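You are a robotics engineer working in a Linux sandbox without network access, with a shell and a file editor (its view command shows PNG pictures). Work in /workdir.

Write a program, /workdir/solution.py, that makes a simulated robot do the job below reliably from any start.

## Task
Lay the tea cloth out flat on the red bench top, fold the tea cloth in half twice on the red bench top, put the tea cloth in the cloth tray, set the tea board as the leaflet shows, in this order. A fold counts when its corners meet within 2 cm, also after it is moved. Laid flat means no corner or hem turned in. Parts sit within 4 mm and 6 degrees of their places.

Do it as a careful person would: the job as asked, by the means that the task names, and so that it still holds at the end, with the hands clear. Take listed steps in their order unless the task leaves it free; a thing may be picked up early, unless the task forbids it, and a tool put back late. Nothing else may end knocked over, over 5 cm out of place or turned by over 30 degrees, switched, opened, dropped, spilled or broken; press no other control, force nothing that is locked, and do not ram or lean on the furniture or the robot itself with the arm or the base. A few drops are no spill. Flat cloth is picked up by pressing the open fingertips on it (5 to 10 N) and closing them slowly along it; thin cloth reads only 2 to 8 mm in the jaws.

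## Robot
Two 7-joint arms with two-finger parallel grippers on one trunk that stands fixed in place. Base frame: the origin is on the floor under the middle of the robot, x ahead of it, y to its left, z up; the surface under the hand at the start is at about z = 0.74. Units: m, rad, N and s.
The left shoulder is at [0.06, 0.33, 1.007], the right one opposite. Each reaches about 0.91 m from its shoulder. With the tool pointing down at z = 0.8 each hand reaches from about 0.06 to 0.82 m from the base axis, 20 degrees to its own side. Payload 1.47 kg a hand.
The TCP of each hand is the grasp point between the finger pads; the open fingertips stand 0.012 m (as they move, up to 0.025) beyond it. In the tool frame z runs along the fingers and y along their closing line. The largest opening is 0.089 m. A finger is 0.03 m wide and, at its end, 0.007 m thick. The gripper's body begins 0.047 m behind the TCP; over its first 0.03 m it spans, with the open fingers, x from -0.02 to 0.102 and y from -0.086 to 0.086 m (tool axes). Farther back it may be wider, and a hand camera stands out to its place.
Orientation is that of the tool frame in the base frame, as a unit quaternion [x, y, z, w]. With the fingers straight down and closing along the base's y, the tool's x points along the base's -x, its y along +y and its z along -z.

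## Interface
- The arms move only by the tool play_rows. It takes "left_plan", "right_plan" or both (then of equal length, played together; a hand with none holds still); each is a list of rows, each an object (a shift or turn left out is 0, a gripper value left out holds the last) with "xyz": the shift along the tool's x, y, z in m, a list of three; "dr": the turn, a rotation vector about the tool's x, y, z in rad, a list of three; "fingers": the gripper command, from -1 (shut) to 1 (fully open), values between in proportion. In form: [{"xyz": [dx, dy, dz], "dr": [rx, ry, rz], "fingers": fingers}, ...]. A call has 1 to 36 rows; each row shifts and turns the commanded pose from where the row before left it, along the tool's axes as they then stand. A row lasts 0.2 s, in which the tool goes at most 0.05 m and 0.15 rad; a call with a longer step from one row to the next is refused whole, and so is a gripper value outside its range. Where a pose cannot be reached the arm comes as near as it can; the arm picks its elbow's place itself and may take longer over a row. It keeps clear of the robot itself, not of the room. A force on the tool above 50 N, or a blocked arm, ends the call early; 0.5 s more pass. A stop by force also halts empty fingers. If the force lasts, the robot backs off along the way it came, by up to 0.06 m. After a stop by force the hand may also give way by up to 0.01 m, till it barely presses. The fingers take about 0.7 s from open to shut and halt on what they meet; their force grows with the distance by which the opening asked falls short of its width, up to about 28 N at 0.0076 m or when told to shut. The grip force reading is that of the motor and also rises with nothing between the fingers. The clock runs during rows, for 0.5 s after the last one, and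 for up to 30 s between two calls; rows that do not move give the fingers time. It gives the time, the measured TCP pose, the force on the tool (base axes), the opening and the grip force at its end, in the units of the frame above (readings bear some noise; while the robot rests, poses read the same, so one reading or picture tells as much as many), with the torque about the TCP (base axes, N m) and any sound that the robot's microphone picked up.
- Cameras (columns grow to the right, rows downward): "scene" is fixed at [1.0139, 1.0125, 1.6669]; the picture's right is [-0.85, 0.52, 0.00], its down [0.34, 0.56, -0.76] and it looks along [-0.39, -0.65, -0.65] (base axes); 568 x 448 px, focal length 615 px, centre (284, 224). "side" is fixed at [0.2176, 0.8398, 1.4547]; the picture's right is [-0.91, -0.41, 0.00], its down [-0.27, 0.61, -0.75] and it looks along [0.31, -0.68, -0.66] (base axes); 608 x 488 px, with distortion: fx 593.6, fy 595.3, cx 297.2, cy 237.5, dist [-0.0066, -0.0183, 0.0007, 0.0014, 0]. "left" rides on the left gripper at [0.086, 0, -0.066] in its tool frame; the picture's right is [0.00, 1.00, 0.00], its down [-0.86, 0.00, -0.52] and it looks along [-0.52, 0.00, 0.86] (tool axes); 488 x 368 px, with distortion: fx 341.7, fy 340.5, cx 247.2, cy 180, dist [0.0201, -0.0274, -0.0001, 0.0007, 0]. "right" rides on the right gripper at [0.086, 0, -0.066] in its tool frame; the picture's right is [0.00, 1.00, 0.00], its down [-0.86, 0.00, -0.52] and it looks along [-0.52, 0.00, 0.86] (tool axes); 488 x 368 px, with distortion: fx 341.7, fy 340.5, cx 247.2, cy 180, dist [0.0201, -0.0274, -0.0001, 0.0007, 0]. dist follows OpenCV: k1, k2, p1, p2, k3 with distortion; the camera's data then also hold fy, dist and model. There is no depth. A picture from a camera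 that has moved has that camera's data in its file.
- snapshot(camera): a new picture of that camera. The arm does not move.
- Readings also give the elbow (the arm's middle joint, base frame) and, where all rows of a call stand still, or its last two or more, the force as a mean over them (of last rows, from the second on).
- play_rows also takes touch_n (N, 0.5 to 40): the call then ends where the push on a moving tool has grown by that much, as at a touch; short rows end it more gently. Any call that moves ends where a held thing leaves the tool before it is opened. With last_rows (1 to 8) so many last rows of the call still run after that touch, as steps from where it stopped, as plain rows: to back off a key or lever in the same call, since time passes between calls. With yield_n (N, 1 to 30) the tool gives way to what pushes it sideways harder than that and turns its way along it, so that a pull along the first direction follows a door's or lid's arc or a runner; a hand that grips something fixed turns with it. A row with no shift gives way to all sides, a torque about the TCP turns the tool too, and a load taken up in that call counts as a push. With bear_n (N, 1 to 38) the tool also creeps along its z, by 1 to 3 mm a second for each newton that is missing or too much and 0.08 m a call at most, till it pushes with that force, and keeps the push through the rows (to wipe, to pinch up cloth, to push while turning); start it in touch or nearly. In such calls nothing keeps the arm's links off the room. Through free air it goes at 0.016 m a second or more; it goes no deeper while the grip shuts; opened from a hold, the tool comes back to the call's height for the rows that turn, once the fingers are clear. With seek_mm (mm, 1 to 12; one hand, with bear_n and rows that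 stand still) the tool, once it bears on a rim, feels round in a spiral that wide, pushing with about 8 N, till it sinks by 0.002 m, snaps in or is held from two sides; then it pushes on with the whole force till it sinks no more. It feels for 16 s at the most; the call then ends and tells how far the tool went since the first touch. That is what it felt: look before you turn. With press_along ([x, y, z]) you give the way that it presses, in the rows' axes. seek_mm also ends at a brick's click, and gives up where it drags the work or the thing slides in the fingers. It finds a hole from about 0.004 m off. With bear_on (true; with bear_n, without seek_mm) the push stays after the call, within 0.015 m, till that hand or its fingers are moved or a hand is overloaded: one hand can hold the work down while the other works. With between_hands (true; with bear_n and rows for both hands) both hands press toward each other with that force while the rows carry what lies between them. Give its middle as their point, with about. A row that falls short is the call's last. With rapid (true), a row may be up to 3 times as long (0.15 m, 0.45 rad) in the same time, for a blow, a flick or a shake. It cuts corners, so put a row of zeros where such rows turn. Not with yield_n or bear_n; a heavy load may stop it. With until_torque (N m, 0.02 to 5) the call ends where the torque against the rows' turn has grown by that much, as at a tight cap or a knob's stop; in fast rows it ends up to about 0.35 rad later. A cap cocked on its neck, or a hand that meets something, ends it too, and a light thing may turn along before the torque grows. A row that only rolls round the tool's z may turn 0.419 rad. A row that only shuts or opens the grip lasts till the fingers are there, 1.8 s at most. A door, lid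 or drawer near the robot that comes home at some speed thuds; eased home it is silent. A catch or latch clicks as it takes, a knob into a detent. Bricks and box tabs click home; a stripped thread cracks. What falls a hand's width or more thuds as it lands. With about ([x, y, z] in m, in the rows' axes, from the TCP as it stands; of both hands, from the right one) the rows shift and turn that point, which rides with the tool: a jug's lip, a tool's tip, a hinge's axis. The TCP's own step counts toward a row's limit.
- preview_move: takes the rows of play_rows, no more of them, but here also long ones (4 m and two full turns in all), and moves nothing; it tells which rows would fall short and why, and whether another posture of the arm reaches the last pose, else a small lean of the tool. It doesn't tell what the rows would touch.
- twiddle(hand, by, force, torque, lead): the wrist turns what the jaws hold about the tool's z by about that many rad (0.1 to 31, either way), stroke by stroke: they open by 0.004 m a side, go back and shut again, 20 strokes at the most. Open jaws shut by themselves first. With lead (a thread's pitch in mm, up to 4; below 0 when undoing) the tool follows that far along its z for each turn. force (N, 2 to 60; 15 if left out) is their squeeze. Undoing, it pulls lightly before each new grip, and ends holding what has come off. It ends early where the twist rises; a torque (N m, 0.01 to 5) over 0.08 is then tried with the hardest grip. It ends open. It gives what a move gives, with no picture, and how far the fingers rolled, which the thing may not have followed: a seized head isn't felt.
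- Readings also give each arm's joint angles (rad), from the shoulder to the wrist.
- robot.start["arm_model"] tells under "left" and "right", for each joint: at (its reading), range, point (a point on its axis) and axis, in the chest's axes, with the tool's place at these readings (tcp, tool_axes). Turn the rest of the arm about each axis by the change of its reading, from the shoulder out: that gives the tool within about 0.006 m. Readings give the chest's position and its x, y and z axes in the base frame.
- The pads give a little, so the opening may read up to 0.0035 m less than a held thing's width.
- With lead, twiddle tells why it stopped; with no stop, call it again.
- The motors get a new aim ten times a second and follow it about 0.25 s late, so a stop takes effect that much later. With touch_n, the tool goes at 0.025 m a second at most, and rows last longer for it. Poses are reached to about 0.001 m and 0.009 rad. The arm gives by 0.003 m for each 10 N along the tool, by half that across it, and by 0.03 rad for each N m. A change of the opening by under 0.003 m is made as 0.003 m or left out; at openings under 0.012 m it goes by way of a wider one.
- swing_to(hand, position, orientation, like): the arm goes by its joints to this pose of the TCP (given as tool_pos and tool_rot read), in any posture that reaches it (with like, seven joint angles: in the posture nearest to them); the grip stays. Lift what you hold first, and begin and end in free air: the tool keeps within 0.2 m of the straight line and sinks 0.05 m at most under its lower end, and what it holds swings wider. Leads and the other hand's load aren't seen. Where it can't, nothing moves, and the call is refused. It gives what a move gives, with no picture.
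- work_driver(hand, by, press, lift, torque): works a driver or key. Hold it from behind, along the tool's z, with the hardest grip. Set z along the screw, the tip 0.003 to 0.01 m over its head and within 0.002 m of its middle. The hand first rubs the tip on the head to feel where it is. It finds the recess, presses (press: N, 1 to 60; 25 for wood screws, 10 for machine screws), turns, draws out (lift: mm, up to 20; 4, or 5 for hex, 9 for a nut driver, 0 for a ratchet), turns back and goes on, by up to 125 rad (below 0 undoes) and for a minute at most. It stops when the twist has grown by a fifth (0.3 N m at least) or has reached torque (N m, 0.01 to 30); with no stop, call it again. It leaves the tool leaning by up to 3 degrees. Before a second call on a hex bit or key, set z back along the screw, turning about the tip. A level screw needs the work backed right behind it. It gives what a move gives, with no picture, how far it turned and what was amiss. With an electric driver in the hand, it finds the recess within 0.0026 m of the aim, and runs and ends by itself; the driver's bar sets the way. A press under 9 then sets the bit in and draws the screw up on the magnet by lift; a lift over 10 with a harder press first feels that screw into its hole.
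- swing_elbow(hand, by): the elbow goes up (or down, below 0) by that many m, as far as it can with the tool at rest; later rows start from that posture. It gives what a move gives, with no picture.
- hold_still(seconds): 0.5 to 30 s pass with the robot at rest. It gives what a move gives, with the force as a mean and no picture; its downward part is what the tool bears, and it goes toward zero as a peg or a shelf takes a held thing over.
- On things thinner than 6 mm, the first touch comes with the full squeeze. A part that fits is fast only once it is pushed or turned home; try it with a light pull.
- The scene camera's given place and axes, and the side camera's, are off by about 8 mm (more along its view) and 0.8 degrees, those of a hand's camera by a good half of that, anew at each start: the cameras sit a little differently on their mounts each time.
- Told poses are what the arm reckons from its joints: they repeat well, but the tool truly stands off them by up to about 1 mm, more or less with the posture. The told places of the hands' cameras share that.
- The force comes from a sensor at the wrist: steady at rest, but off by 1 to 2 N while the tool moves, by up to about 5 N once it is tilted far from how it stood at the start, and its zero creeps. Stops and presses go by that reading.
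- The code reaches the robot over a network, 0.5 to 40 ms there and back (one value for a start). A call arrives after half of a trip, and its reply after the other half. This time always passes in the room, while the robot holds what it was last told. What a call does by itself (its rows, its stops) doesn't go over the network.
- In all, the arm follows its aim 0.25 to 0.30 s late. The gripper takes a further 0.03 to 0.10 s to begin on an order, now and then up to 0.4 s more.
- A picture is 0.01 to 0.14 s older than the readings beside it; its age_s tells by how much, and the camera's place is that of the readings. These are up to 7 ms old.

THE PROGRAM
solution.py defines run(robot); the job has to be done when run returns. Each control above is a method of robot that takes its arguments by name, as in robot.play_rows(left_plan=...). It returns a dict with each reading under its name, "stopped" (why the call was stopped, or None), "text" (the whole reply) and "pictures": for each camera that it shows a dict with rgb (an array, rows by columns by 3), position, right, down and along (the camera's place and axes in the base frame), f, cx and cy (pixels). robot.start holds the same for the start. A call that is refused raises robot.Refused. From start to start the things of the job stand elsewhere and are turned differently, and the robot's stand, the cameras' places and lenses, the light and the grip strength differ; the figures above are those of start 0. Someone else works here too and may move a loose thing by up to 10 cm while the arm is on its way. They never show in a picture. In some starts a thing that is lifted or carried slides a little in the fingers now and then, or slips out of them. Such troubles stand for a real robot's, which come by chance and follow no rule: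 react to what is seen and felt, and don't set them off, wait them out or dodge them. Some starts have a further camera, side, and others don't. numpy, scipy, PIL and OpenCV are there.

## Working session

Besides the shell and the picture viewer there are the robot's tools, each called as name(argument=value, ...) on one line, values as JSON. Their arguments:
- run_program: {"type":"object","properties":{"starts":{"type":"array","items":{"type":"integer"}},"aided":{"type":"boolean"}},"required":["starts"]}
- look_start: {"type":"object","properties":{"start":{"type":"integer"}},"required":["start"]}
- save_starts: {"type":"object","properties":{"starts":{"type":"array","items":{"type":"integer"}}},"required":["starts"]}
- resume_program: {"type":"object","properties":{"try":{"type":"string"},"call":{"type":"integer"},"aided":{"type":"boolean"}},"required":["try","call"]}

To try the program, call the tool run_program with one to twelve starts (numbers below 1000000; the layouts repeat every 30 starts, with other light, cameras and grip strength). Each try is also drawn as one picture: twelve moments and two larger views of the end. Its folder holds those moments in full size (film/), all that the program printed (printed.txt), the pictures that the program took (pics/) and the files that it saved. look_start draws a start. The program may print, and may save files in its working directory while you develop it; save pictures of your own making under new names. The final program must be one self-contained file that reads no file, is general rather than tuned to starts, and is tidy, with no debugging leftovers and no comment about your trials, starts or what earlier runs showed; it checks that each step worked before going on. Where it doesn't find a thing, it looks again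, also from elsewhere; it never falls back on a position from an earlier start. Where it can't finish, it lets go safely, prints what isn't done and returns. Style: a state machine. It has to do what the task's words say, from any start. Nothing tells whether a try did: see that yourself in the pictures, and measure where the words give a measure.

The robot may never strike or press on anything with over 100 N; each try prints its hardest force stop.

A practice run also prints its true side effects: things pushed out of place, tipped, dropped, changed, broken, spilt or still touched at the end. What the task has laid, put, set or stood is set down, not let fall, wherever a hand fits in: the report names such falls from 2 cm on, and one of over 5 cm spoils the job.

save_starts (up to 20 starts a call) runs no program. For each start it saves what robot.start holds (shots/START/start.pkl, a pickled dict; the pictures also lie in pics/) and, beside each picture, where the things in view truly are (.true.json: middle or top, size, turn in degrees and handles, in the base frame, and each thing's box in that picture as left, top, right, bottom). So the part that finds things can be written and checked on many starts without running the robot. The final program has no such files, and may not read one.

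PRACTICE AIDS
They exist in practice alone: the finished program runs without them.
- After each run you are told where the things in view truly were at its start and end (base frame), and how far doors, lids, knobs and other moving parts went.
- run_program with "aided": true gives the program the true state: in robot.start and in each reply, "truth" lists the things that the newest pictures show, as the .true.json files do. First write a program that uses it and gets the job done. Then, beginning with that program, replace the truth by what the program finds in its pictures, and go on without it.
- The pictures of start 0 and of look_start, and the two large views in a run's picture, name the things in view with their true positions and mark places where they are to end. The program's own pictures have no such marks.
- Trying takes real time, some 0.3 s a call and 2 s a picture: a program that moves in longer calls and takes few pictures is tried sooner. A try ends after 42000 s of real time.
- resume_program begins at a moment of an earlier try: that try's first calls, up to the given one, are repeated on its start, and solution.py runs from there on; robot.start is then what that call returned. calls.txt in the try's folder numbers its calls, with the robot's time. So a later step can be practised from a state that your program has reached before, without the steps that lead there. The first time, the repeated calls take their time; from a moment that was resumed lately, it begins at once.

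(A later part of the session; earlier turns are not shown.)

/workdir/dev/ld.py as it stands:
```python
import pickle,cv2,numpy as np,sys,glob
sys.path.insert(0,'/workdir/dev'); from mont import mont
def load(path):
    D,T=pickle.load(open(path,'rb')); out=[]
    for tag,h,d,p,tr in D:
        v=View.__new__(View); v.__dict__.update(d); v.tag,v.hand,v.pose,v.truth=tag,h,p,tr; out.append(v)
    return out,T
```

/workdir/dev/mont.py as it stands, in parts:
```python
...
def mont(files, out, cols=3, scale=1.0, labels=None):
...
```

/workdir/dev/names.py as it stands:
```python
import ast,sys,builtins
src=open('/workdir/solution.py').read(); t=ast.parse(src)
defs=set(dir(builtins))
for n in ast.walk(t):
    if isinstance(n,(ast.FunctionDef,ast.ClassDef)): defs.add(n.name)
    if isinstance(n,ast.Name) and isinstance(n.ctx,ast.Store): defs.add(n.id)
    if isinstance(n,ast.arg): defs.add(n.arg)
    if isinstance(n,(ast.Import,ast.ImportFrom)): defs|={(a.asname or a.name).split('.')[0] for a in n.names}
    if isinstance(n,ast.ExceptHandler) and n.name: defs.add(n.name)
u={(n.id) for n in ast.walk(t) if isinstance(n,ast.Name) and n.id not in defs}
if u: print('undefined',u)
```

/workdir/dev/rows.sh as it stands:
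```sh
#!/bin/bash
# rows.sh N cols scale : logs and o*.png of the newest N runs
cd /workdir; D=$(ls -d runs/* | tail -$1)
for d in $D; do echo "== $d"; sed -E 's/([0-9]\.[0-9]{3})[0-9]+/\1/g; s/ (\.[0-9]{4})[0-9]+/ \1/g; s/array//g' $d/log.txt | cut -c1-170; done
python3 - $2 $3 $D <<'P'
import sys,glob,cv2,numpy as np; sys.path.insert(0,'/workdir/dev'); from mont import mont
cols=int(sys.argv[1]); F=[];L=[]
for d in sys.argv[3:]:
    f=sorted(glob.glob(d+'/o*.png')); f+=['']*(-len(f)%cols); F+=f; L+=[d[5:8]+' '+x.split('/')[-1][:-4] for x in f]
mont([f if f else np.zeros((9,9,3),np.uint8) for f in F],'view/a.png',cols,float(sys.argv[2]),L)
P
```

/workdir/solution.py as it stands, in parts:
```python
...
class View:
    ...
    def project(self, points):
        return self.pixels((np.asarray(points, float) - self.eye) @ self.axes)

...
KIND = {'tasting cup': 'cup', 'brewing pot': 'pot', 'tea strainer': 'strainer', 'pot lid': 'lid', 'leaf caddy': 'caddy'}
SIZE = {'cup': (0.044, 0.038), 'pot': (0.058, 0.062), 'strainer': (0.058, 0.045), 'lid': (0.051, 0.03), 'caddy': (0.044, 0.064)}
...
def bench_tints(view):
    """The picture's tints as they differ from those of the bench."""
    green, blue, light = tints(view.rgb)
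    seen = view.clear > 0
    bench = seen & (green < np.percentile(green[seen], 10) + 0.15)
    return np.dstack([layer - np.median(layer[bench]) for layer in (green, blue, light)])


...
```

```bash
cd /workdir && dev/rows.sh 1 2 1.0
```

```text
== runs/072_start149
swing [ .45  -.3    1.099] [ .027 -.331  1.303] [ .05 -.29  .02  1.96  .    1.48  .07]
down [ .551 -.35   .862] [ .17  -.332  1.283] [ .    .2  -.04  2.11  .01  .82 -.05]
down [ .55 -.2   .86] [ .181 -.302  1.277] [ .19  .26  .07  2.05 -.02  .84  .27]
down [.551 .    .86 ] [ .226 -.237  1.236] [ .47  .52  .15  1.66 -.1   .98  .66]
down [.4   .1   .861] [ .174 -.221  1.259] [ .69  .39  .23  1.87 -.11  .9   .98]
down [ .4   -.05   .859] [ .115 -.289  1.297] [ .5   .06  .18  2.31 -.01  .77  .68]
down [ .4  -.2   .86] [ .058 -.33   1.305] [ .35 -.18  .02  2.58  .01  .75  .36]
down [ .4   -.35   .861] [ .032 -.346  1.303] [ .15 -.27 -.22  2.66 -.09  .75  .01]
down [ .3   -.199  .86 ] [-.038 -.368  1.286] [ .42 -.54  .09  2.86  .06  .81  .46]
down [ .299 -.05   .86 ] [ .049 -.316  1.304] [ .52 -.18  .34  2.56  .09  .76  .8 ]
down [.3   .101 .861] [ .138 -.245  1.281] [ .63  .23  .45  2.1  -.13  .83  1.15]
down [ .55  -.351  1.051] [ .123 -.332  1.298] [ .06  .04 -.11  1.76  .01  1.35 -.05]
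down [ .549 -.2    1.048] [ .138 -.31   1.294] [ .22  .1   .04  1.7  -.01  1.36  .27]
down [.55 .   1.05] [ .205 -.246  1.253] [ .47  .42  .18  1.25 -.08  1.48  .64]
down [.399 .099 1.05 ] [ .146 -.244  1.279] [ .66  .25  .28  1.51 -.07  1.4   .95]
down [ .4   -.05   1.049] [ .066 -.316  1.304] [ .5  -.13  .17  1.95  .03  1.32  .66]
down [ .399 -.199  1.05 ] [ .002 -.361  1.297] [ .44 -.4  -.06  2.2  -.02  1.34  .39]
down [ .401 -.35   1.051] [-.025 -.371  1.289] [ .3  -.49 -.28  2.24 -.14  1.38  .08]
down [ .3   -.201  1.05 ] [-.08  -.392  1.262] [ .43 -.72  .04  2.41  .03  1.45  .46]
down [ .299 -.051  1.05 ] [-.007 -.348  1.296] [ .49 -.4   .31  2.17  .12  1.35  .74]
down [.301 .1   1.05 ] [ .098 -.275  1.297] [ .55  .06  .53  1.74 -.04  1.35  1.09]
view [ .34  -.     1.138] [-.02  -.352  1.293] [ .54 -.44  .44  2.09 -.29  1.15  1.05]
view [ .639 -.201  1.139] [ .111 -.316  1.3  ] [ .3   .   -.04  1.76 -.18  .86  .34]
view [ .641 -.381  1.137] [ .099 -.337  1.302] [ .13 -.04 -.23  1.82  .06  .83 -.12]
view [ .491 -.38   1.138] [-.052 -.354  1.282] [ .12 -.57 -.2   2.27 -.09  .88 -.04]
view [ .341 -.38   1.141] [-.178 -.348  1.185] [ .04 -1.1  -.16  2.52 -.11  1.18 -.06]
view [ .34  -.2    1.139] [-.163 -.339  1.204] [ .11 -1.02  .3   2.46  .09  1.15  .32]
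raised [ .341 -.2    1.139] [-.124 -.428  1.22 ] [ .51 -.95  .08  2.46 -.23  1.17  .61]
view [ .339 -.301  1.138] [-.152 -.445  1.181] [ .47 -1.12 -.13  2.52 -.33  1.24  .41]
view [ .411 -.201  1.139] [-.078 -.402  1.261] [ .48 -.73  .    2.36 -.29  1.04  .57]
view [ .341 -.299  1.138] [-.153 -.443  1.182] [ .46 -1.12 -.13  2.52 -.33  1.22  .41]
```

View /workdir/view/a.png

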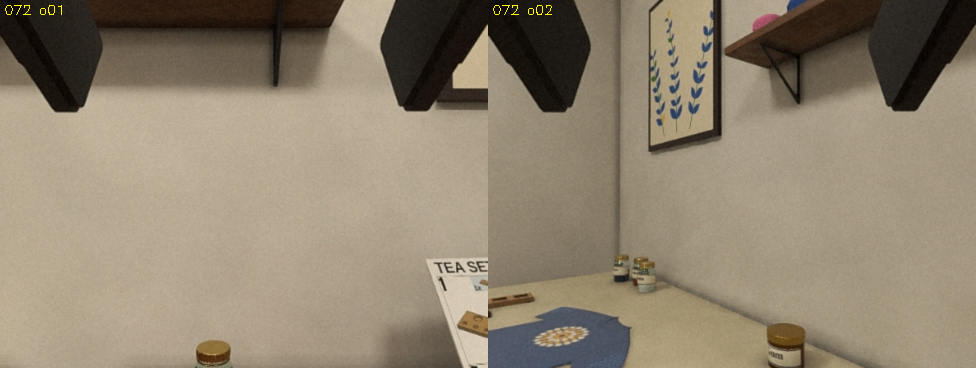

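```bash
cd /workdir
python3 - <<'P'
exec(open('/workdir/solution.py').read()); exec(open('/workdir/dev/ld.py').read())
S={}
def disc(v,c,r,z):
    m=np.zeros(v.rgb.shape[:2],np.uint8); p=v.project([[c[0]+r*np.cos(t),c[1]+r*np.sin(t),z] for t in np.linspace(0,6.3,20)]); cv2.fillConvexPoly(m,p.astype(np.int32),1); return (m>0)&(v.clear>0)
ims=[]
for f in sorted(glob.glob('/workdir/runs/071_*/data.pkl')):
    V,T=load(f)
    for v in V:
        if v.tag=='board': continue
        I=bench_tints(v)
        for t in v.truth:
            n=t['name']; c=t.get('centre',t.get('top'))
            if n in KIND: d,h=SIZE[KIND[n]]; m=disc(v,c,d*.28,.74+(h if n!='pot lid' else .012))
            elif n=='tea board': m=disc(v,c,.01,.762)
            elif n=='tray': m=disc(v,c,.06,.745)
            elif n=='tea cloth': m=disc(v,c,.03,.76)
            elif n=='red bench top':
                m=ndimage.binary_erosion((I[...,0]<.2)&(abs(I[...,1])<.15)&(v.clear>0),iterations=6); m[::2]=0
            else: continue
            if m.any(): S.setdefault(n,[]).append(I[m][::3])
for n,x in S.items():
    x=np.vstack(x); print('%-14s'%n,*[np.percentile(x[:,k],[.5,5,50,95,99.5]).round(2) for k in range(3)])
for s,i in ((121,3),(139,3),(146,5)):
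    V,T=load('/workdir/runs/071_start%d/data.pkl'%s); v=V[i]; I=bench_tints(v)
    ims+= [v.rgb[...,::-1], cv2.applyColorMap(np.uint8(np.clip((I[...,0]+.5)/1.5,0,1)*255),cv2.COLORMAP_TURBO), cv2.applyColorMap(np.uint8(np.clip((I[...,1]+.5)/1.,0,1)*255),cv2.COLORMAP_TURBO)]
mont(ims,'/workdir/view/a.png',3,0.9)
P
```

```text
red bench top  [-0.1  -0.06  0.01  0.13  0.18] [-0.07 -0.04  0.01  0.07  0.09] [-0.55 -0.29  0.02  0.31  0.45]
tea board      [0.31 0.32 0.34 0.36 0.37] [-0.32 -0.3  -0.25 -0.2  -0.17] [0.38 0.46 0.65 0.77 0.86]
tea cloth      [0.33 0.4  0.44 0.51 0.65] [-0.13 -0.09 -0.    0.17  0.42] [-0.85 -0.3   0.43  0.83  0.91]
brewing pot    [0.5  0.55 0.72 0.79 0.82] [-0.16 -0.13 -0.03  0.05  0.13] [-1.26 -1.06 -0.43  0.22  0.83]
tasting cup    [0.53 0.61 0.7  0.76 0.79] [-0.11 -0.08  0.    0.06  0.16] [-0.79 -0.55 -0.    0.4   1.14]
tray           [0.15 0.16 0.19 0.24 0.27] [-0.25 -0.22 -0.16 -0.09 -0.06] [-0.17 -0.08  0.11  0.27  0.35]
leaf caddy     [-0.14 -0.08 -0.04  0.4   0.56] [-0.43 -0.4  -0.33 -0.08  0.19] [-0.38 -0.27  0.13  1.03  1.25]
tea strainer   [0.43 0.45 0.49 0.52 0.59] [0.03 0.05 0.12 0.15 0.23] [-0.29 -0.12  0.49  0.85  1.09]
pot lid        [0.5  0.6  0.66 0.69 0.7 ] [-0.08 -0.05  0.01  0.08  0.18] [-0.23  0.08  0.58  0.91  1.16]
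```

View /workdir/view/a.png

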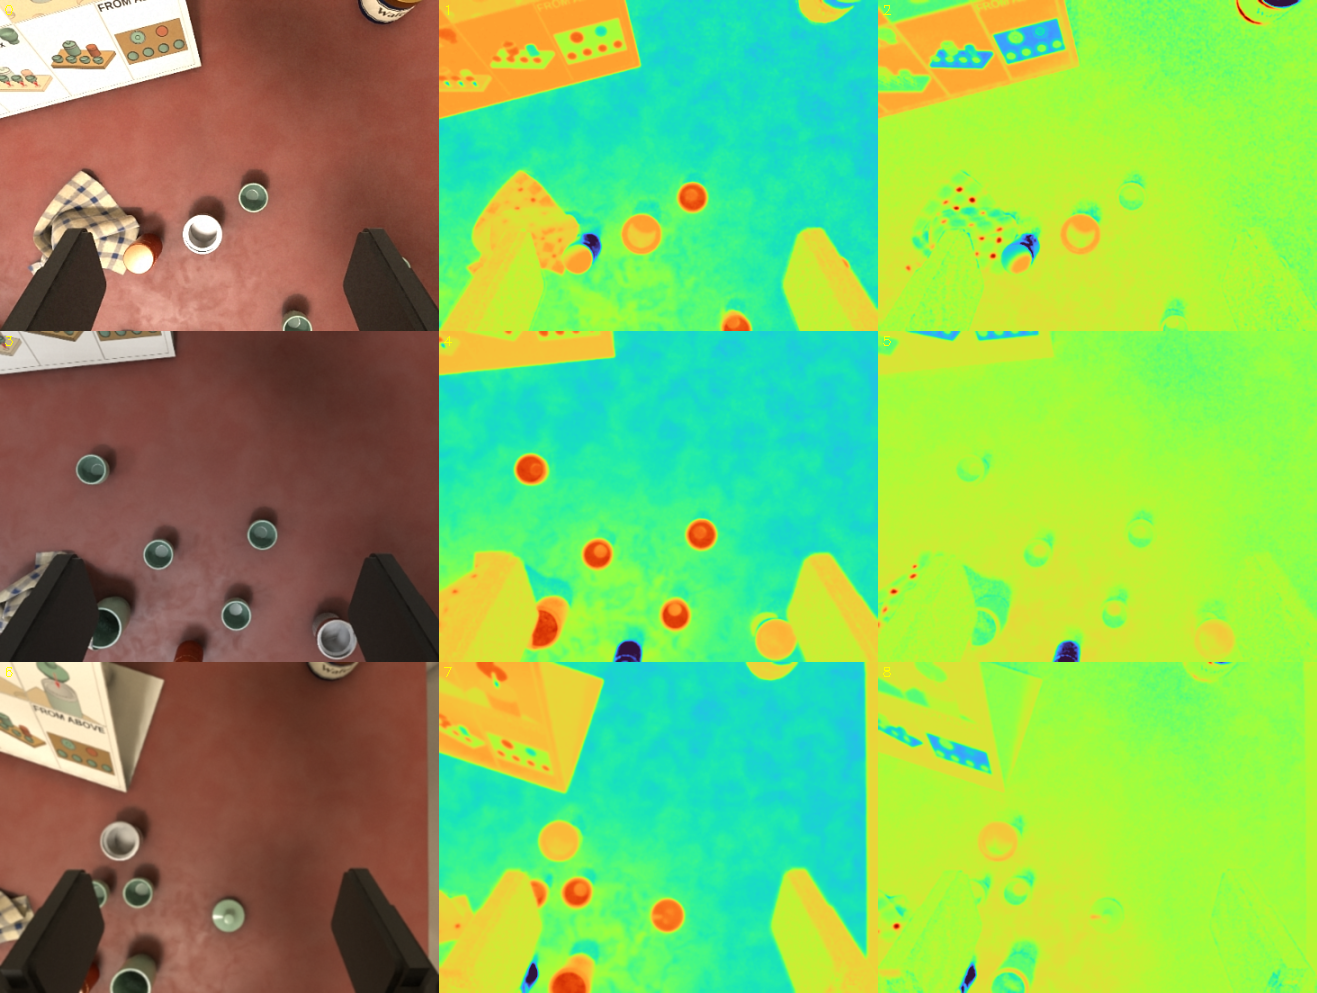

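```bash
cd /workdir; cat dev/mk.sh; wc -l dev/*.py; cat dev/m_geo.py; cat dev/m_arm.py
```

```text
#!/bin/bash
cd /workdir/dev; cat head.py m_geo.py m_arm.py m_view.py x_truth.py m_cloth.py x_dbg.py "$@" > ../solution.py; python3 -m py_compile ../solution.py && rm -rf ../__pycache__
python3 /workdir/dev/names.py
   130 dev/base0.py
    20 dev/e1.py
    17 dev/e10.py
    51 dev/e11.py
    29 dev/e12.py
    24 dev/e13.py
    21 dev/e14.py
    19 dev/e15.py
    16 dev/e16.py
    31 dev/e17.py
    18 dev/e18.py
    19 dev/e19.py
    24 dev/e2.py
    25 dev/e20.py
    28 dev/e21.py
    30 dev/e22.py
    39 dev/e23.py
    10 dev/e24.py
    41 dev/e25.py
    17 dev/e26.py
    17 dev/e26_good.py
    29 dev/e27.py
    16 dev/e28.py
    21 dev/e3.py
    35 dev/e4.py
    32 dev/e5.py
    37 dev/e6.py
    46 dev/e7.py
    41 dev/e8.py
    45 dev/e9.py
     9 dev/head.py
    29 dev/lay.py
     7 dev/ld.py
    97 dev/m_arm.py
   488 dev/m_cloth.py
   113 dev/m_geo.py
    98 dev/m_view.py
    47 dev/mock.py
    18 dev/mont.py
    11 dev/names.py
    22 dev/t1.py
    15 dev/t2.py
    18 dev/tipshow.py
    38 dev/vis0.py
   265 dev/x_cloth.py
    64 dev/x_dbg.py
    78 dev/x_truth.py
  2345 total
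PI = np.pi
HANDS = ("left", "right")
OTHER = {"left": "right", "right": "left"}
SIDE = {"left": 1.0, "right": -1.0}
SHOULDER = {"left": np.array([0.06, 0.33, 1.007]), "right": np.array([0.06, -0.33, 1.007])}
BENCH_Z = 0.74
OPEN = 0.089
CAMERA_AT = np.array([0.086, 0.0, -0.066])
CAMERA_AXES = np.array([[0, 1, 0], [-0.855, 0, -0.518], [-0.518, 0, 0.855]]).T
CAMERA_TILT = 0.545
HAND_BALLS = np.array([  # x, y, z in the tool frame and radius
    [0, 0, 0.005, 0.022], [0, 0.03, -0.055, 0.04], [0, -0.03, -0.055, 0.04], [0, 0, -0.11, 0.058],
    [-0.03, 0, -0.11, 0.035], [0.088, 0, -0.072, 0.03], [0, 0, -0.18, 0.05], [0, 0, -0.25, 0.06]])


class Trouble(Exception):
    """A step did not come out as it should."""


def wrap(angle):
    return (angle + PI) % (2 * PI) - PI


def norm(v):
    return np.linalg.norm(v, axis=-1)


def unit(v):
    return np.asarray(v, float) / max(norm(v), 1e-12)


def heading(angle):
    return np.array([np.cos(angle), np.sin(angle)])


def angle_of(v):
    return float(np.arctan2(v[1], v[0]))


def across(v):
    return np.array([-v[1], v[0]])


def above(xy, height):
    return np.array([xy[0], xy[1], BENCH_Z + height])


def tip_length(width):
    """How far the fingertips stand beyond the TCP at an opening."""
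    return np.sqrt(0.055 ** 2 - (width / 2 - 0.009) ** 2) - 0.030


def finger_command(width):
    return float(np.clip(2 * width / OPEN - 1, -1, 1))


# A pose is [x, y, z, yaw, lean x, lean y]. The hand's camera looks along the yaw, the
# jaws close across it, and the lean is the way in which the fingers tip from straight down.

def rotation(pose):
    lean = Rot.from_rotvec([pose[5], -pose[4], 0]).as_matrix()
    return lean @ Rot.from_euler("z", pose[3]).as_matrix() @ np.diag([-1.0, 1.0, -1.0])


def easy_yaw(hand, point):
    """The yaw at which the last joint stands in the middle of its range."""
    return angle_of(point[:2] - SHOULDER[hand][:2]) + PI


def twist(hand, point, yaw):
    return wrap(yaw - easy_yaw(hand, point))


def wrist_distance(hand, pose):
    z = rotation(pose)[:, 2]
    flange = pose[:3] - 0.2467 * z - SHOULDER[hand]
    return norm(flange - 0.076 * unit(flange - z * (flange @ z)))


def pose_at(hand, point, yaw, lean=(0, 0), beyond=0.0):
    """The pose with the spot `beyond` the TCP at a point, leaning outward if the reach needs it."""
    point = np.asarray(point, float)
    outward = unit(point[:2] - SHOULDER[hand][:2])
    for extra in np.arange(0, 0.9, 0.01):
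        pose = np.r_[point, yaw, np.add(lean, extra * outward)]
        pose[:3] -= beyond * rotation(pose)[:, 2]
        if wrist_distance(hand, pose) < 0.636:
            break
    return pose


def view_pose(target, distance, yaw, tilt=CAMERA_TILT, hand=None):
    """The pose that aims a hand's camera at a target. The full tilt looks straight down;
    with the hand named, it looks as much more from the shoulder's side as the reach needs."""
    for extra in np.arange(0, 0.9, 0.02):
        pose = np.r_[0, 0, 0, yaw, -tilt * heading(yaw) + (extra * unit(target[:2] - SHOULDER[hand][:2]) if hand else 0)]
        pose[:3] = target - rotation(pose) @ (CAMERA_AT + distance * CAMERA_AXES[:, 2])
        if not hand or wrist_distance(hand, pose) < 0.63:
            break
    return pose


def hand_balls(hand, pose):
    R = rotation(pose)
    centres = pose[:3] + HAND_BALLS[:, :3] @ R.T
    inward = unit(SHOULDER[hand] - centres[-1])
    centres = np.vstack([centres, centres[-1] + 0.076 * unit(inward - R[:, 2] * (inward @ R[:, 2]))])
    return centres, np.r_[HAND_BALLS[:, 3], 0.06]


def hand_gap(left, right):
    (a, ra), (b, rb) = hand_balls("left", left), hand_balls("right", right)
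    return (norm(a[:, None] - b[None]) - ra[:, None] - rb[None]).min()
class Arms:
    """Moves both arms through lists of poses and keeps the last readings."""

    def __init__(self, robot):
        self.robot = robot
        self.last = robot.start
        self.mounts = {hand: np.zeros(6) for hand in HANDS}

    def pose(self, hand):
        R = Rot.from_quat(self.last[hand + "_tool_rot"]).as_matrix()
        lean = unit(R[:2, 2]) * np.arctan2(norm(R[:2, 2]), -R[2, 2])
        level = Rot.from_rotvec([lean[1], -lean[0], 0]).as_matrix().T @ R
        return np.r_[self.last[hand + "_tool_pos"], angle_of(-level[:, 0]), lean]

    def width(self, hand):
        return self.last[hand + "_width"]

    def tip(self, hand):
        pose = self.pose(hand)
        return pose[:3] + tip_length(self.width(hand)) * rotation(pose)[:, 2]

    def force(self, hand):
        return np.array(self.last.get(hand + "_mean force", self.last[hand + "_ft_force"]))

    def play(self, plans, **options):
        self.last = self.robot.play_rows(**{hand + "_plan": rows for hand, rows in plans.items()}, **options)
        return self.last["stopped"]

    def rows(self, ways, step, turn):
        tracks = {}
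        for hand, way in ways.items():
            track = np.vstack([self.pose(hand), way])
            track[:, 3] = [easy_yaw(hand, p) + twist(hand, p, p[3]) for p in track]
            tracks[hand] = track
        legs = np.diff(np.array(list(tracks.values())), axis=1)
        counts = np.ceil(np.maximum(norm(legs[..., :3]) / step, norm(legs[..., 3:]) / turn).max(0) + 1e-6).astype(int)
        plans = {}
        for hand, track in tracks.items():
            poses = np.vstack([track[:1]] + [np.linspace(track[i], track[i + 1], n + 1)[1:] for i, n in enumerate(counts)])
            turns = [rotation(p) for p in poses]
            plans[hand] = [{"xyz": (turns[i].T @ (poses[i + 1, :3] - poses[i, :3])).tolist(),
                            "dr": Rot.from_matrix(turns[i].T @ turns[i + 1]).as_rotvec().tolist()}
                           for i in range(len(poses) - 1)]
        return plans

    def move(self, ways, step=0.045, turn=0.13, width=None, **options):
        """Takes each hand through its poses. Returns why it stopped if options allow a stop."""
        ways = {hand: np.atleast_2d(way) for hand, way in ways.items()}
        plans = self.rows(ways, step, turn)
        if width is not None:
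            for rows in plans.values():
                rows[0]["fingers"] = finger_command(width)
        for first in range(0, len(next(iter(plans.values()))), 36):
            stopped = self.play({hand: rows[first:first + 36] for hand, rows in plans.items()}, **options)
            if stopped and options:
                return stopped
            if stopped:
                raise Trouble("a move was stopped: " + str(stopped))
        for hand, way in ways.items():
            if norm(self.pose(hand)[:3] - way[-1, :3]) > 0.015:
                log("SHORT", hand, way[-1], self.pose(hand), self.last[hand + "_joint angles"])
                raise Trouble("the %s hand fell short" % hand)
        return None

    def shift(self, hands, by, **options):
        return self.move({hand: self.pose(hand) + np.r_[by, 0, 0, 0] for hand in hands}, **options)

    def grip(self, hands, width):
        self.play({hand: [{"fingers": finger_command(width)}] for hand in hands})

    def wait(self, seconds):
        self.last = self.robot.hold_still(seconds=seconds)

    def swing(self, hand, pose):
        """Goes to a pose by the joints, into the posture with the elbow up and the wrist untwisted."""
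        bearing = easy_yaw(hand, pose) - PI
        like = [-SIDE[hand] * bearing, -0.3, 0, 2.0, 0, 1.4, 0]
        self.last = self.robot.swing_to(hand=hand, position=pose[:3].tolist(), like=like,
                                        orientation=Rot.from_matrix(rotation(pose)).as_quat().tolist())

    def view(self, hand):
        self.shot = self.robot.snapshot(camera=hand)
        view = View(self.shot["pictures"][hand], self.width(hand), self.mounts[hand])
        view.hide(*self.balls(OTHER[hand]))
        return view

    def balls(self, hand):
        """Balls that cover an arm as it stands."""
        centres, radii = hand_balls(hand, self.pose(hand))
        elbow = np.array(self.last[hand + "_elbow"])
        links = np.vstack([np.linspace(centres[-1], elbow, 7)[1:], np.linspace(elbow, SHOULDER[hand], 5)[1:]])
        return np.vstack([centres, links]), np.r_[radii, np.full(len(links), 0.065)]

    def clearance(self, hand, pose):
        """The gap that a hand would have to the other arm."""
        (a, ra), (b, rb) = hand_balls(hand, pose), self.balls(OTHER[hand])
        return (norm(a[:, None] - b[None]) - ra[:, None] - rb[None]).min()
```

```bash
cd /workdir; cat dev/m_view.py; cat dev/ld.py; cat dev/x_truth.py; cat dev/e27.py
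```

```text
class View:
    """One picture of a hand's camera, with its geometry."""

    def __init__(self, picture, width, mount=np.zeros(6)):
        self.rgb = picture["rgb"]
        self.told = np.array(picture["position"], float), np.array([picture["right"], picture["down"], picture["along"]], float).T
        self.seat(mount)
        self.K = np.array([[picture["f"], 0, picture["cx"]], [0, picture.get("fy", picture["f"]), picture["cy"]], [0, 0, 1.0]])
        self.dist = np.array(picture.get("dist", np.zeros(5)), float)
        self.clear = np.full(self.rgb.shape[:2], 255, np.uint8)
        end = tip_length(width) + 0.003
        for side in (-1, 1):
            box = [[x, side * (width / 2 + y), z] for x in (-0.018, 0.018)
                   for y, z in ((-0.003, end), (0.011, end), (-0.003, -0.05), (0.034, -0.05))]
            outline = self.pixels((np.array(box) - CAMERA_AT) @ CAMERA_AXES)
            cv2.fillConvexPoly(self.clear, cv2.convexHull(outline.astype(np.int32)), 0)

    def seat(self, mount):
        """Corrects the told place of the camera by a shift and a turn in its own axes."""
        eye, axes = self.told
        self.eye, self.axes = eye + axes @ mount[:3], axes @ Rot.from_rotvec(mount[3:]).as_matrix()
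        return self

    def hide(self, centres, radii):
        """Marks what lies behind these balls as not shown."""
        seen = (centres - self.eye) @ self.axes
        for spot, pixel, radius in zip(seen, self.pixels(seen), radii):
            if spot[2] > 0.03 and norm(spot[:2]) < 1.1 * spot[2] + radius:
                size = self.K[0, 0] * radius * norm(spot) / spot[2] ** 2
                cv2.circle(self.clear, tuple(int(v) for v in pixel), int(size), 0, -1)

    def pixels(self, seen):
        depth = np.maximum(seen[..., 2], 1e-3)
        x, y = seen[..., 0] / depth, seen[..., 1] / depth
        r = np.minimum(x * x + y * y, 1.2)
        k1, k2, p1, p2, k3 = self.dist
        gain = 1 + r * (k1 + r * (k2 + r * k3))
        u = x * gain + 2 * p1 * x * y + p2 * (r + 2 * x * x)
        v = y * gain + p1 * (r + 2 * y * y) + 2 * p2 * x * y
        return np.stack([self.K[0, 0] * u + self.K[0, 2], self.K[1, 1] * v + self.K[1, 2]], -1)

    def project(self, points):
        return self.pixels((np.asarray(points, float) - self.eye) @ self.axes)

    def ground(self, pixels, z):
        """Where the rays through the pixels meet the level z."""
        pixels = np.asarray(pixels, float)
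        flat = cv2.undistortPoints(pixels.reshape(-1, 1, 2), self.K, self.dist).reshape(-1, 2)
        rays = np.c_[flat, np.ones(len(flat))] @ self.axes.T
        return (self.eye + rays * ((z - self.eye[2]) / rays[:, 2])[:, None]).reshape(pixels.shape[:-1] + (3,))

    def plan(self, grid, z, image=None):
        """The picture drawn onto a level grid, and which cells it shows."""
        pixels = self.project(np.dstack([grid.points(), np.full(grid.shape, z)])).astype(np.float32)
        return (cv2.remap(self.rgb if image is None else image, pixels, None, cv2.INTER_LINEAR),
                cv2.remap(self.clear, pixels, None, cv2.INTER_NEAREST) > 0)


class Grid:
    """Square cells over a part of the bench; rows run along x and columns along y."""

    def __init__(self, low, high, cell):
        self.low, self.cell = np.asarray(low, float), cell
        self.shape = tuple(np.ceil((np.asarray(high) - self.low) / cell).astype(int))

    def points(self):
        return self.low + self.cell * np.moveaxis(np.indices(self.shape), 0, -1)

    def polygon(self, corners):
        index = np.rint(16 * (np.asarray(corners)[:, ::-1] - self.low[::-1]) / self.cell).astype(np.int32)
        return cv2.fillPoly(np.zeros(self.shape, np.uint8), [index], 1, shift=4) > 0

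    def sample(self, image, points, outside=0.0):
        index = (np.asarray(points, float)[..., :2] - self.low) / self.cell
        values = ndimage.map_coordinates(image, index.reshape(-1, 2).T, output=np.float32, order=1, cval=outside)
        return values.reshape(index.shape[:-1])


def tints(rgb, blur=0.8):
    """Green over red, blue over green, and brightness, all as logarithms."""
    level = np.log(cv2.GaussianBlur(rgb.astype(np.float32), (0, 0), blur) + 6)
    return level[..., 1] - level[..., 0], level[..., 2] - level[..., 1], level.mean(-1)


def fit_mount(views, marks, z):
    """Finds the camera's seat on its mount that makes all views agree about marks on a level.
    marks holds a pixel for each view and mark, or NaN. Returns the seat and the typical misfit."""
    seen = np.isfinite(marks[..., 0])
    marks, seen = marks[:, seen.sum(0) > 1], seen[:, seen.sum(0) > 1]

    def misfit(mount):
        places = np.array([view.seat(mount).ground(np.nan_to_num(pixels), z)[:, :2] for view, pixels in zip(views, marks)])
        means = (places * seen[..., None]).sum(0) / seen.sum(0)[:, None]
        return (places - means)[seen].ravel()

    spread = np.r_[0.004, 0.004, 0.008, 0.008, 0.008, 0.008]
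    fit = optimize.least_squares(lambda x: np.r_[misfit(x * spread) / 0.0005, x], np.zeros(6), loss="soft_l1")
    return fit.x * spread, np.median(abs(misfit(fit.x * spread)))
import pickle,cv2,numpy as np,sys,glob
sys.path.insert(0,'/workdir/dev'); from mont import mont
def load(path):
    D,T=pickle.load(open(path,'rb')); out=[]
    for tag,h,d,p,tr in D:
        v=View.__new__(View); v.__dict__.update(d); v.tag,v.hand,v.pose,v.truth=tag,h,p,tr; out.append(v)
    return out,T
KIND = {'tasting cup': 'cup', 'brewing pot': 'pot', 'tea strainer': 'strainer', 'pot lid': 'lid', 'leaf caddy': 'caddy'}
SIZE = {'cup': (0.044, 0.038), 'pot': (0.058, 0.062), 'strainer': (0.058, 0.045), 'lid': (0.051, 0.03), 'caddy': (0.044, 0.064)}
MAP = Grid([0.1, -0.95], [1.2, 1.15], 0.005)
def rect_mask(t, grow=0):
    c = np.array(t.get('centre', t.get('top'))[:2]); u = heading(np.radians(t['yaw'])); P = MAP.points() - c
    return (abs(P @ u) < t['size'][0] / 2 + grow) & (abs(P @ across(u)) < t['size'][1] / 2 + grow)
def reach(hand, xy): return norm(np.asarray(xy)[..., :2] - SHOULDER[hand][:2])
def truth_world(a):
    T = []
    def add(rep):
        for t in rep['truth']:
            k = t.get('centre', t.get('top'))
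            if not any(u['name'] == t['name'] and norm(np.subtract(u.get('centre', u.get('top')), k)) < .02 for u in T): T.append(t)
    add(a.robot.start)
    a.swing('left', pose_at('left', [0.40, 0.42, 1.1], PI)); a.swing('right', pose_at('right', [0.40, -0.3, 1.1], PI))
    if not any(t['name'] == 'leaflet' for t in T) or len([t for t in T if t['name'] in KIND]) < 8 or not any(t['name'] == 'cloth tray' for t in T):
        a.move({'left': view_pose([0.72, 0.3, BENCH_Z], 0.62, PI, 0.95), 'right': view_pose([0.65, -0.12, BENCH_Z], 0.62, PI, 0.95)})
        for h in HANDS: a.view(h); add(a.shot)
        a.move({'left': pose_at('left', [0.40, 0.42, 1.1], PI), 'right': pose_at('right', [0.40, -0.3, 1.1], PI)})
    W = {'truth': T}
    free = rect_mask(truth(W, 'red bench top')[0])
    for t in T:
        if t['name'] in ('leaflet', 'cloth tray', 'tea board'): free &= ~rect_mask(t)
    log('leaflet', truth(W, 'leaflet'))
    room = ndimage.distance_transform_edt(free) * MAP.cell
    parts = [[KIND[t['name']], np.array(t['centre'][:2])] for t in T if t['name'] in KIND]
    return W, free, room, parts
def choose_zone(free, parts):
    box = ndimage.distance_transform_cdt(free, 'chessboard') * MAP.cell
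    P = MAP.points()
    cost = 8 * np.maximum(0.21 - box, 0)
    for h in HANDS: cost += 6 * np.maximum(reach(h, P + [0.15, SIDE[h] * 0.06]) - 0.70, 0)
    cost += 0.5 * norm(P - [0.48, 0.0])
    for k, p in parts: cost += 0.03 * (abs(P - p).max(-1) < 0.25)
    i = np.unravel_index(np.argmin(cost), cost.shape); log('zone', P[i], box[i])
    return P[i], box[i]
def clear_zone(a, zone, room, parts, heap):
    P = MAP.points()
    for part in sorted(parts, key=lambda p: p[1][1]):
        kind, p = part
        if abs(p - zone).max() > 0.245 and norm(p - heap) > 0.17: continue
        best = (9, None, None)
        for h in HANDS:
            if reach(h, p) > 0.70: continue
            ok = (room > 0.05) & (abs(P - zone).max(-1) > 0.26) & (reach(h, P) < 0.68) & (reach(h, P) > 0.25) & (norm(P - heap) > 0.19)
            for k, q in parts:
                if q is not p: ok &= norm(P - q) > 0.08
            cost = np.where(ok, norm(P - p) + 0.3 * reach(h, p), 9); i = np.unravel_index(np.argmin(cost), cost.shape)
            if cost[i] < best[0]: best = (cost[i], h, P[i])
        _, h, q = best; d, ht = SIZE[kind]; log('move', kind, p, h, q)
        others = np.array([r for k, r in parts if r is not p] + [heap])
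        def yaw_for(p):
            return max(easy_yaw(h, p) + np.arange(-1.5, 1.6, 0.25), key=lambda y: min(0.06, min(norm(others - p - s * 0.045 * across(heading(y))).min() for s in (-1, 1))) - 0.002 * abs(twist(h, p, y)))
        z = max(ht - 0.01, 0.03); y0, y1 = yaw_for(p), yaw_for(q)
        a.move({h: [pose_at(h, above(p, 0.13), y0), pose_at(h, above(p, z), y0)]}, width=d + 0.024)
        a.grip([h], 0)
        w0 = a.width(h)
        try: a.move({h: [pose_at(h, above(p, z + 0.07), y0), pose_at(h, above(q, z + 0.07), y1), pose_at(h, above(q, z + 0.02), y1), pose_at(h, above(q, z + 0.0005), y1)]})
        except Trouble as e:
            log('SLIP', w0, e, a.pose(h)); a.move({h: view_pose(above(p, 0), 0.3, PI)}, width=OPEN); a.view(h)
            t = min((t for t in a.shot['truth'] if KIND.get(t['name']) == kind), key=lambda t: norm(np.array(t['centre'][:2]) - p)); log(t)
            part[1] = np.array(t['centre'][:2]); return clear_zone(a, zone, room, parts, heap)
        log('   w', a.width(h))
        a.grip([h], d + 0.024)
        a.move({h: pose_at(h, above(q, 0.14), y1)})
        if h == 'left' or q[1] > -0.2: a.move({h: rest(h)})
        part[1] = q
    a.move({h: rest(h) for h in HANDS})
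def rest(h): return pose_at(h, [0.38, 0.45 * SIDE[h], 1.02], PI)
def cl(a):
    t = truth(a.shot, 'tea cloth')
    if t: log('   cloth', np.array(t[0]['own_corners']).tolist(), 'open', t[0]['lies_open'], 'top', t[0]['top_z'])
    return np.array(t[0]['own_corners']) if t else None
def st(a, tag, hs=HANDS):
    l = a.last
    log(tag, 't', l['time'], *[f"| {h[0]} {a.tip(h)} F{a.force(h)} w{l[h+'_width']}" for h in hs], (l['stopped'] or '')[:20])
def scene(a):
    a.shot = a.robot.snapshot(camera='scene'); return cl(a)
def go(robot):
    a = Arms(robot); D = []; T = []
    def shot(h, tag):
        v = a.view(h); D.append((tag, h, dict(v.__dict__), a.pose(h), a.shot['truth']))
        for t in a.shot['truth']:
            k = t.get('centre', t.get('top'))
            if not any(u['name'] == t['name'] and norm(np.subtract(u.get('centre', u.get('top')), k)) < .02 for u in T): T.append(t)
    try:
        for h, y in (('left', 0.6), ('right', -0.35)): a.swing(h, view_pose(above([0.38, y], 0), 0.5, PI, hand=h))
        for x, yl, yr in ((0.38, 0.6, 0.0), (0.68, 0.6, 0.0), (0.68, 0.2, -0.38), (0.38, 0.2, -0.38)):
            a.move({h: view_pose(above([x, y], 0), 0.5, PI, hand=h) for h, y in zip(HANDS, (yl, yr))}, width=OPEN); a.wait(0.5)
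            for h in HANDS: shot(h, 'survey')
        W = {'truth': T}; B = np.array(truth(W, 'tea board')[0]['centre']); B[2] = 0.762
        a.move({'right': pose_at('right', [0.35, -0.5, 1.1], PI)})
        easy = easy_yaw('left', B)
        for turn, d, tilt in ((0, 0.42, 0.545), (1.5, 0.42, 0.545), (1.5, 0.24, 0.3), (0, 0.24, 0.3), (-1.5, 0.24, 0.3), (-1.5, 0.42, 0.545)):
            p = view_pose(B, d, easy + turn, tilt); eye = p[:3] + rotation(p) @ CAMERA_AT; p[:2] += B[:2] - eye[:2]
            a.move({'left': p}); a.wait(0.5); shot('left', 'board'); log(turn, d, a.last['left_joint angles'])
        a.move({'left': pose_at('left', [0.35, 0.6, 1.1], PI)})
        parts = sorted([t for t in T if t['name'] in KIND], key=lambda t: t['centre'][1])
        for t in parts:
            c = np.array(t['centre']); h = 'right' if c[1] < -0.05 else 'left'
            if h == 'left': a.move({'right': pose_at('right', [0.35, -0.5, 1.1], PI)})
            a.move({h: view_pose(above(c, 0.04), 0.24, easy_yaw(h, c), hand=h)}); a.wait(0.5); shot(h, 'top ' + KIND[t['name']])
            if START == 107:
                yaw = easy_yaw(h, c) + (1.4 if h == 'right' else -1.4) * (1 if c[1] > -0.3 else -1)
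                a.move({h: view_pose(above(c, 0.03), 0.2, yaw, -0.42)}); a.wait(0.5); shot(h, 'side ' + KIND[t['name']])
                a.shift([h], [0, 0, 0.1])
    finally: pickle.dump((D, T), open('data.pkl', 'wb'))
```

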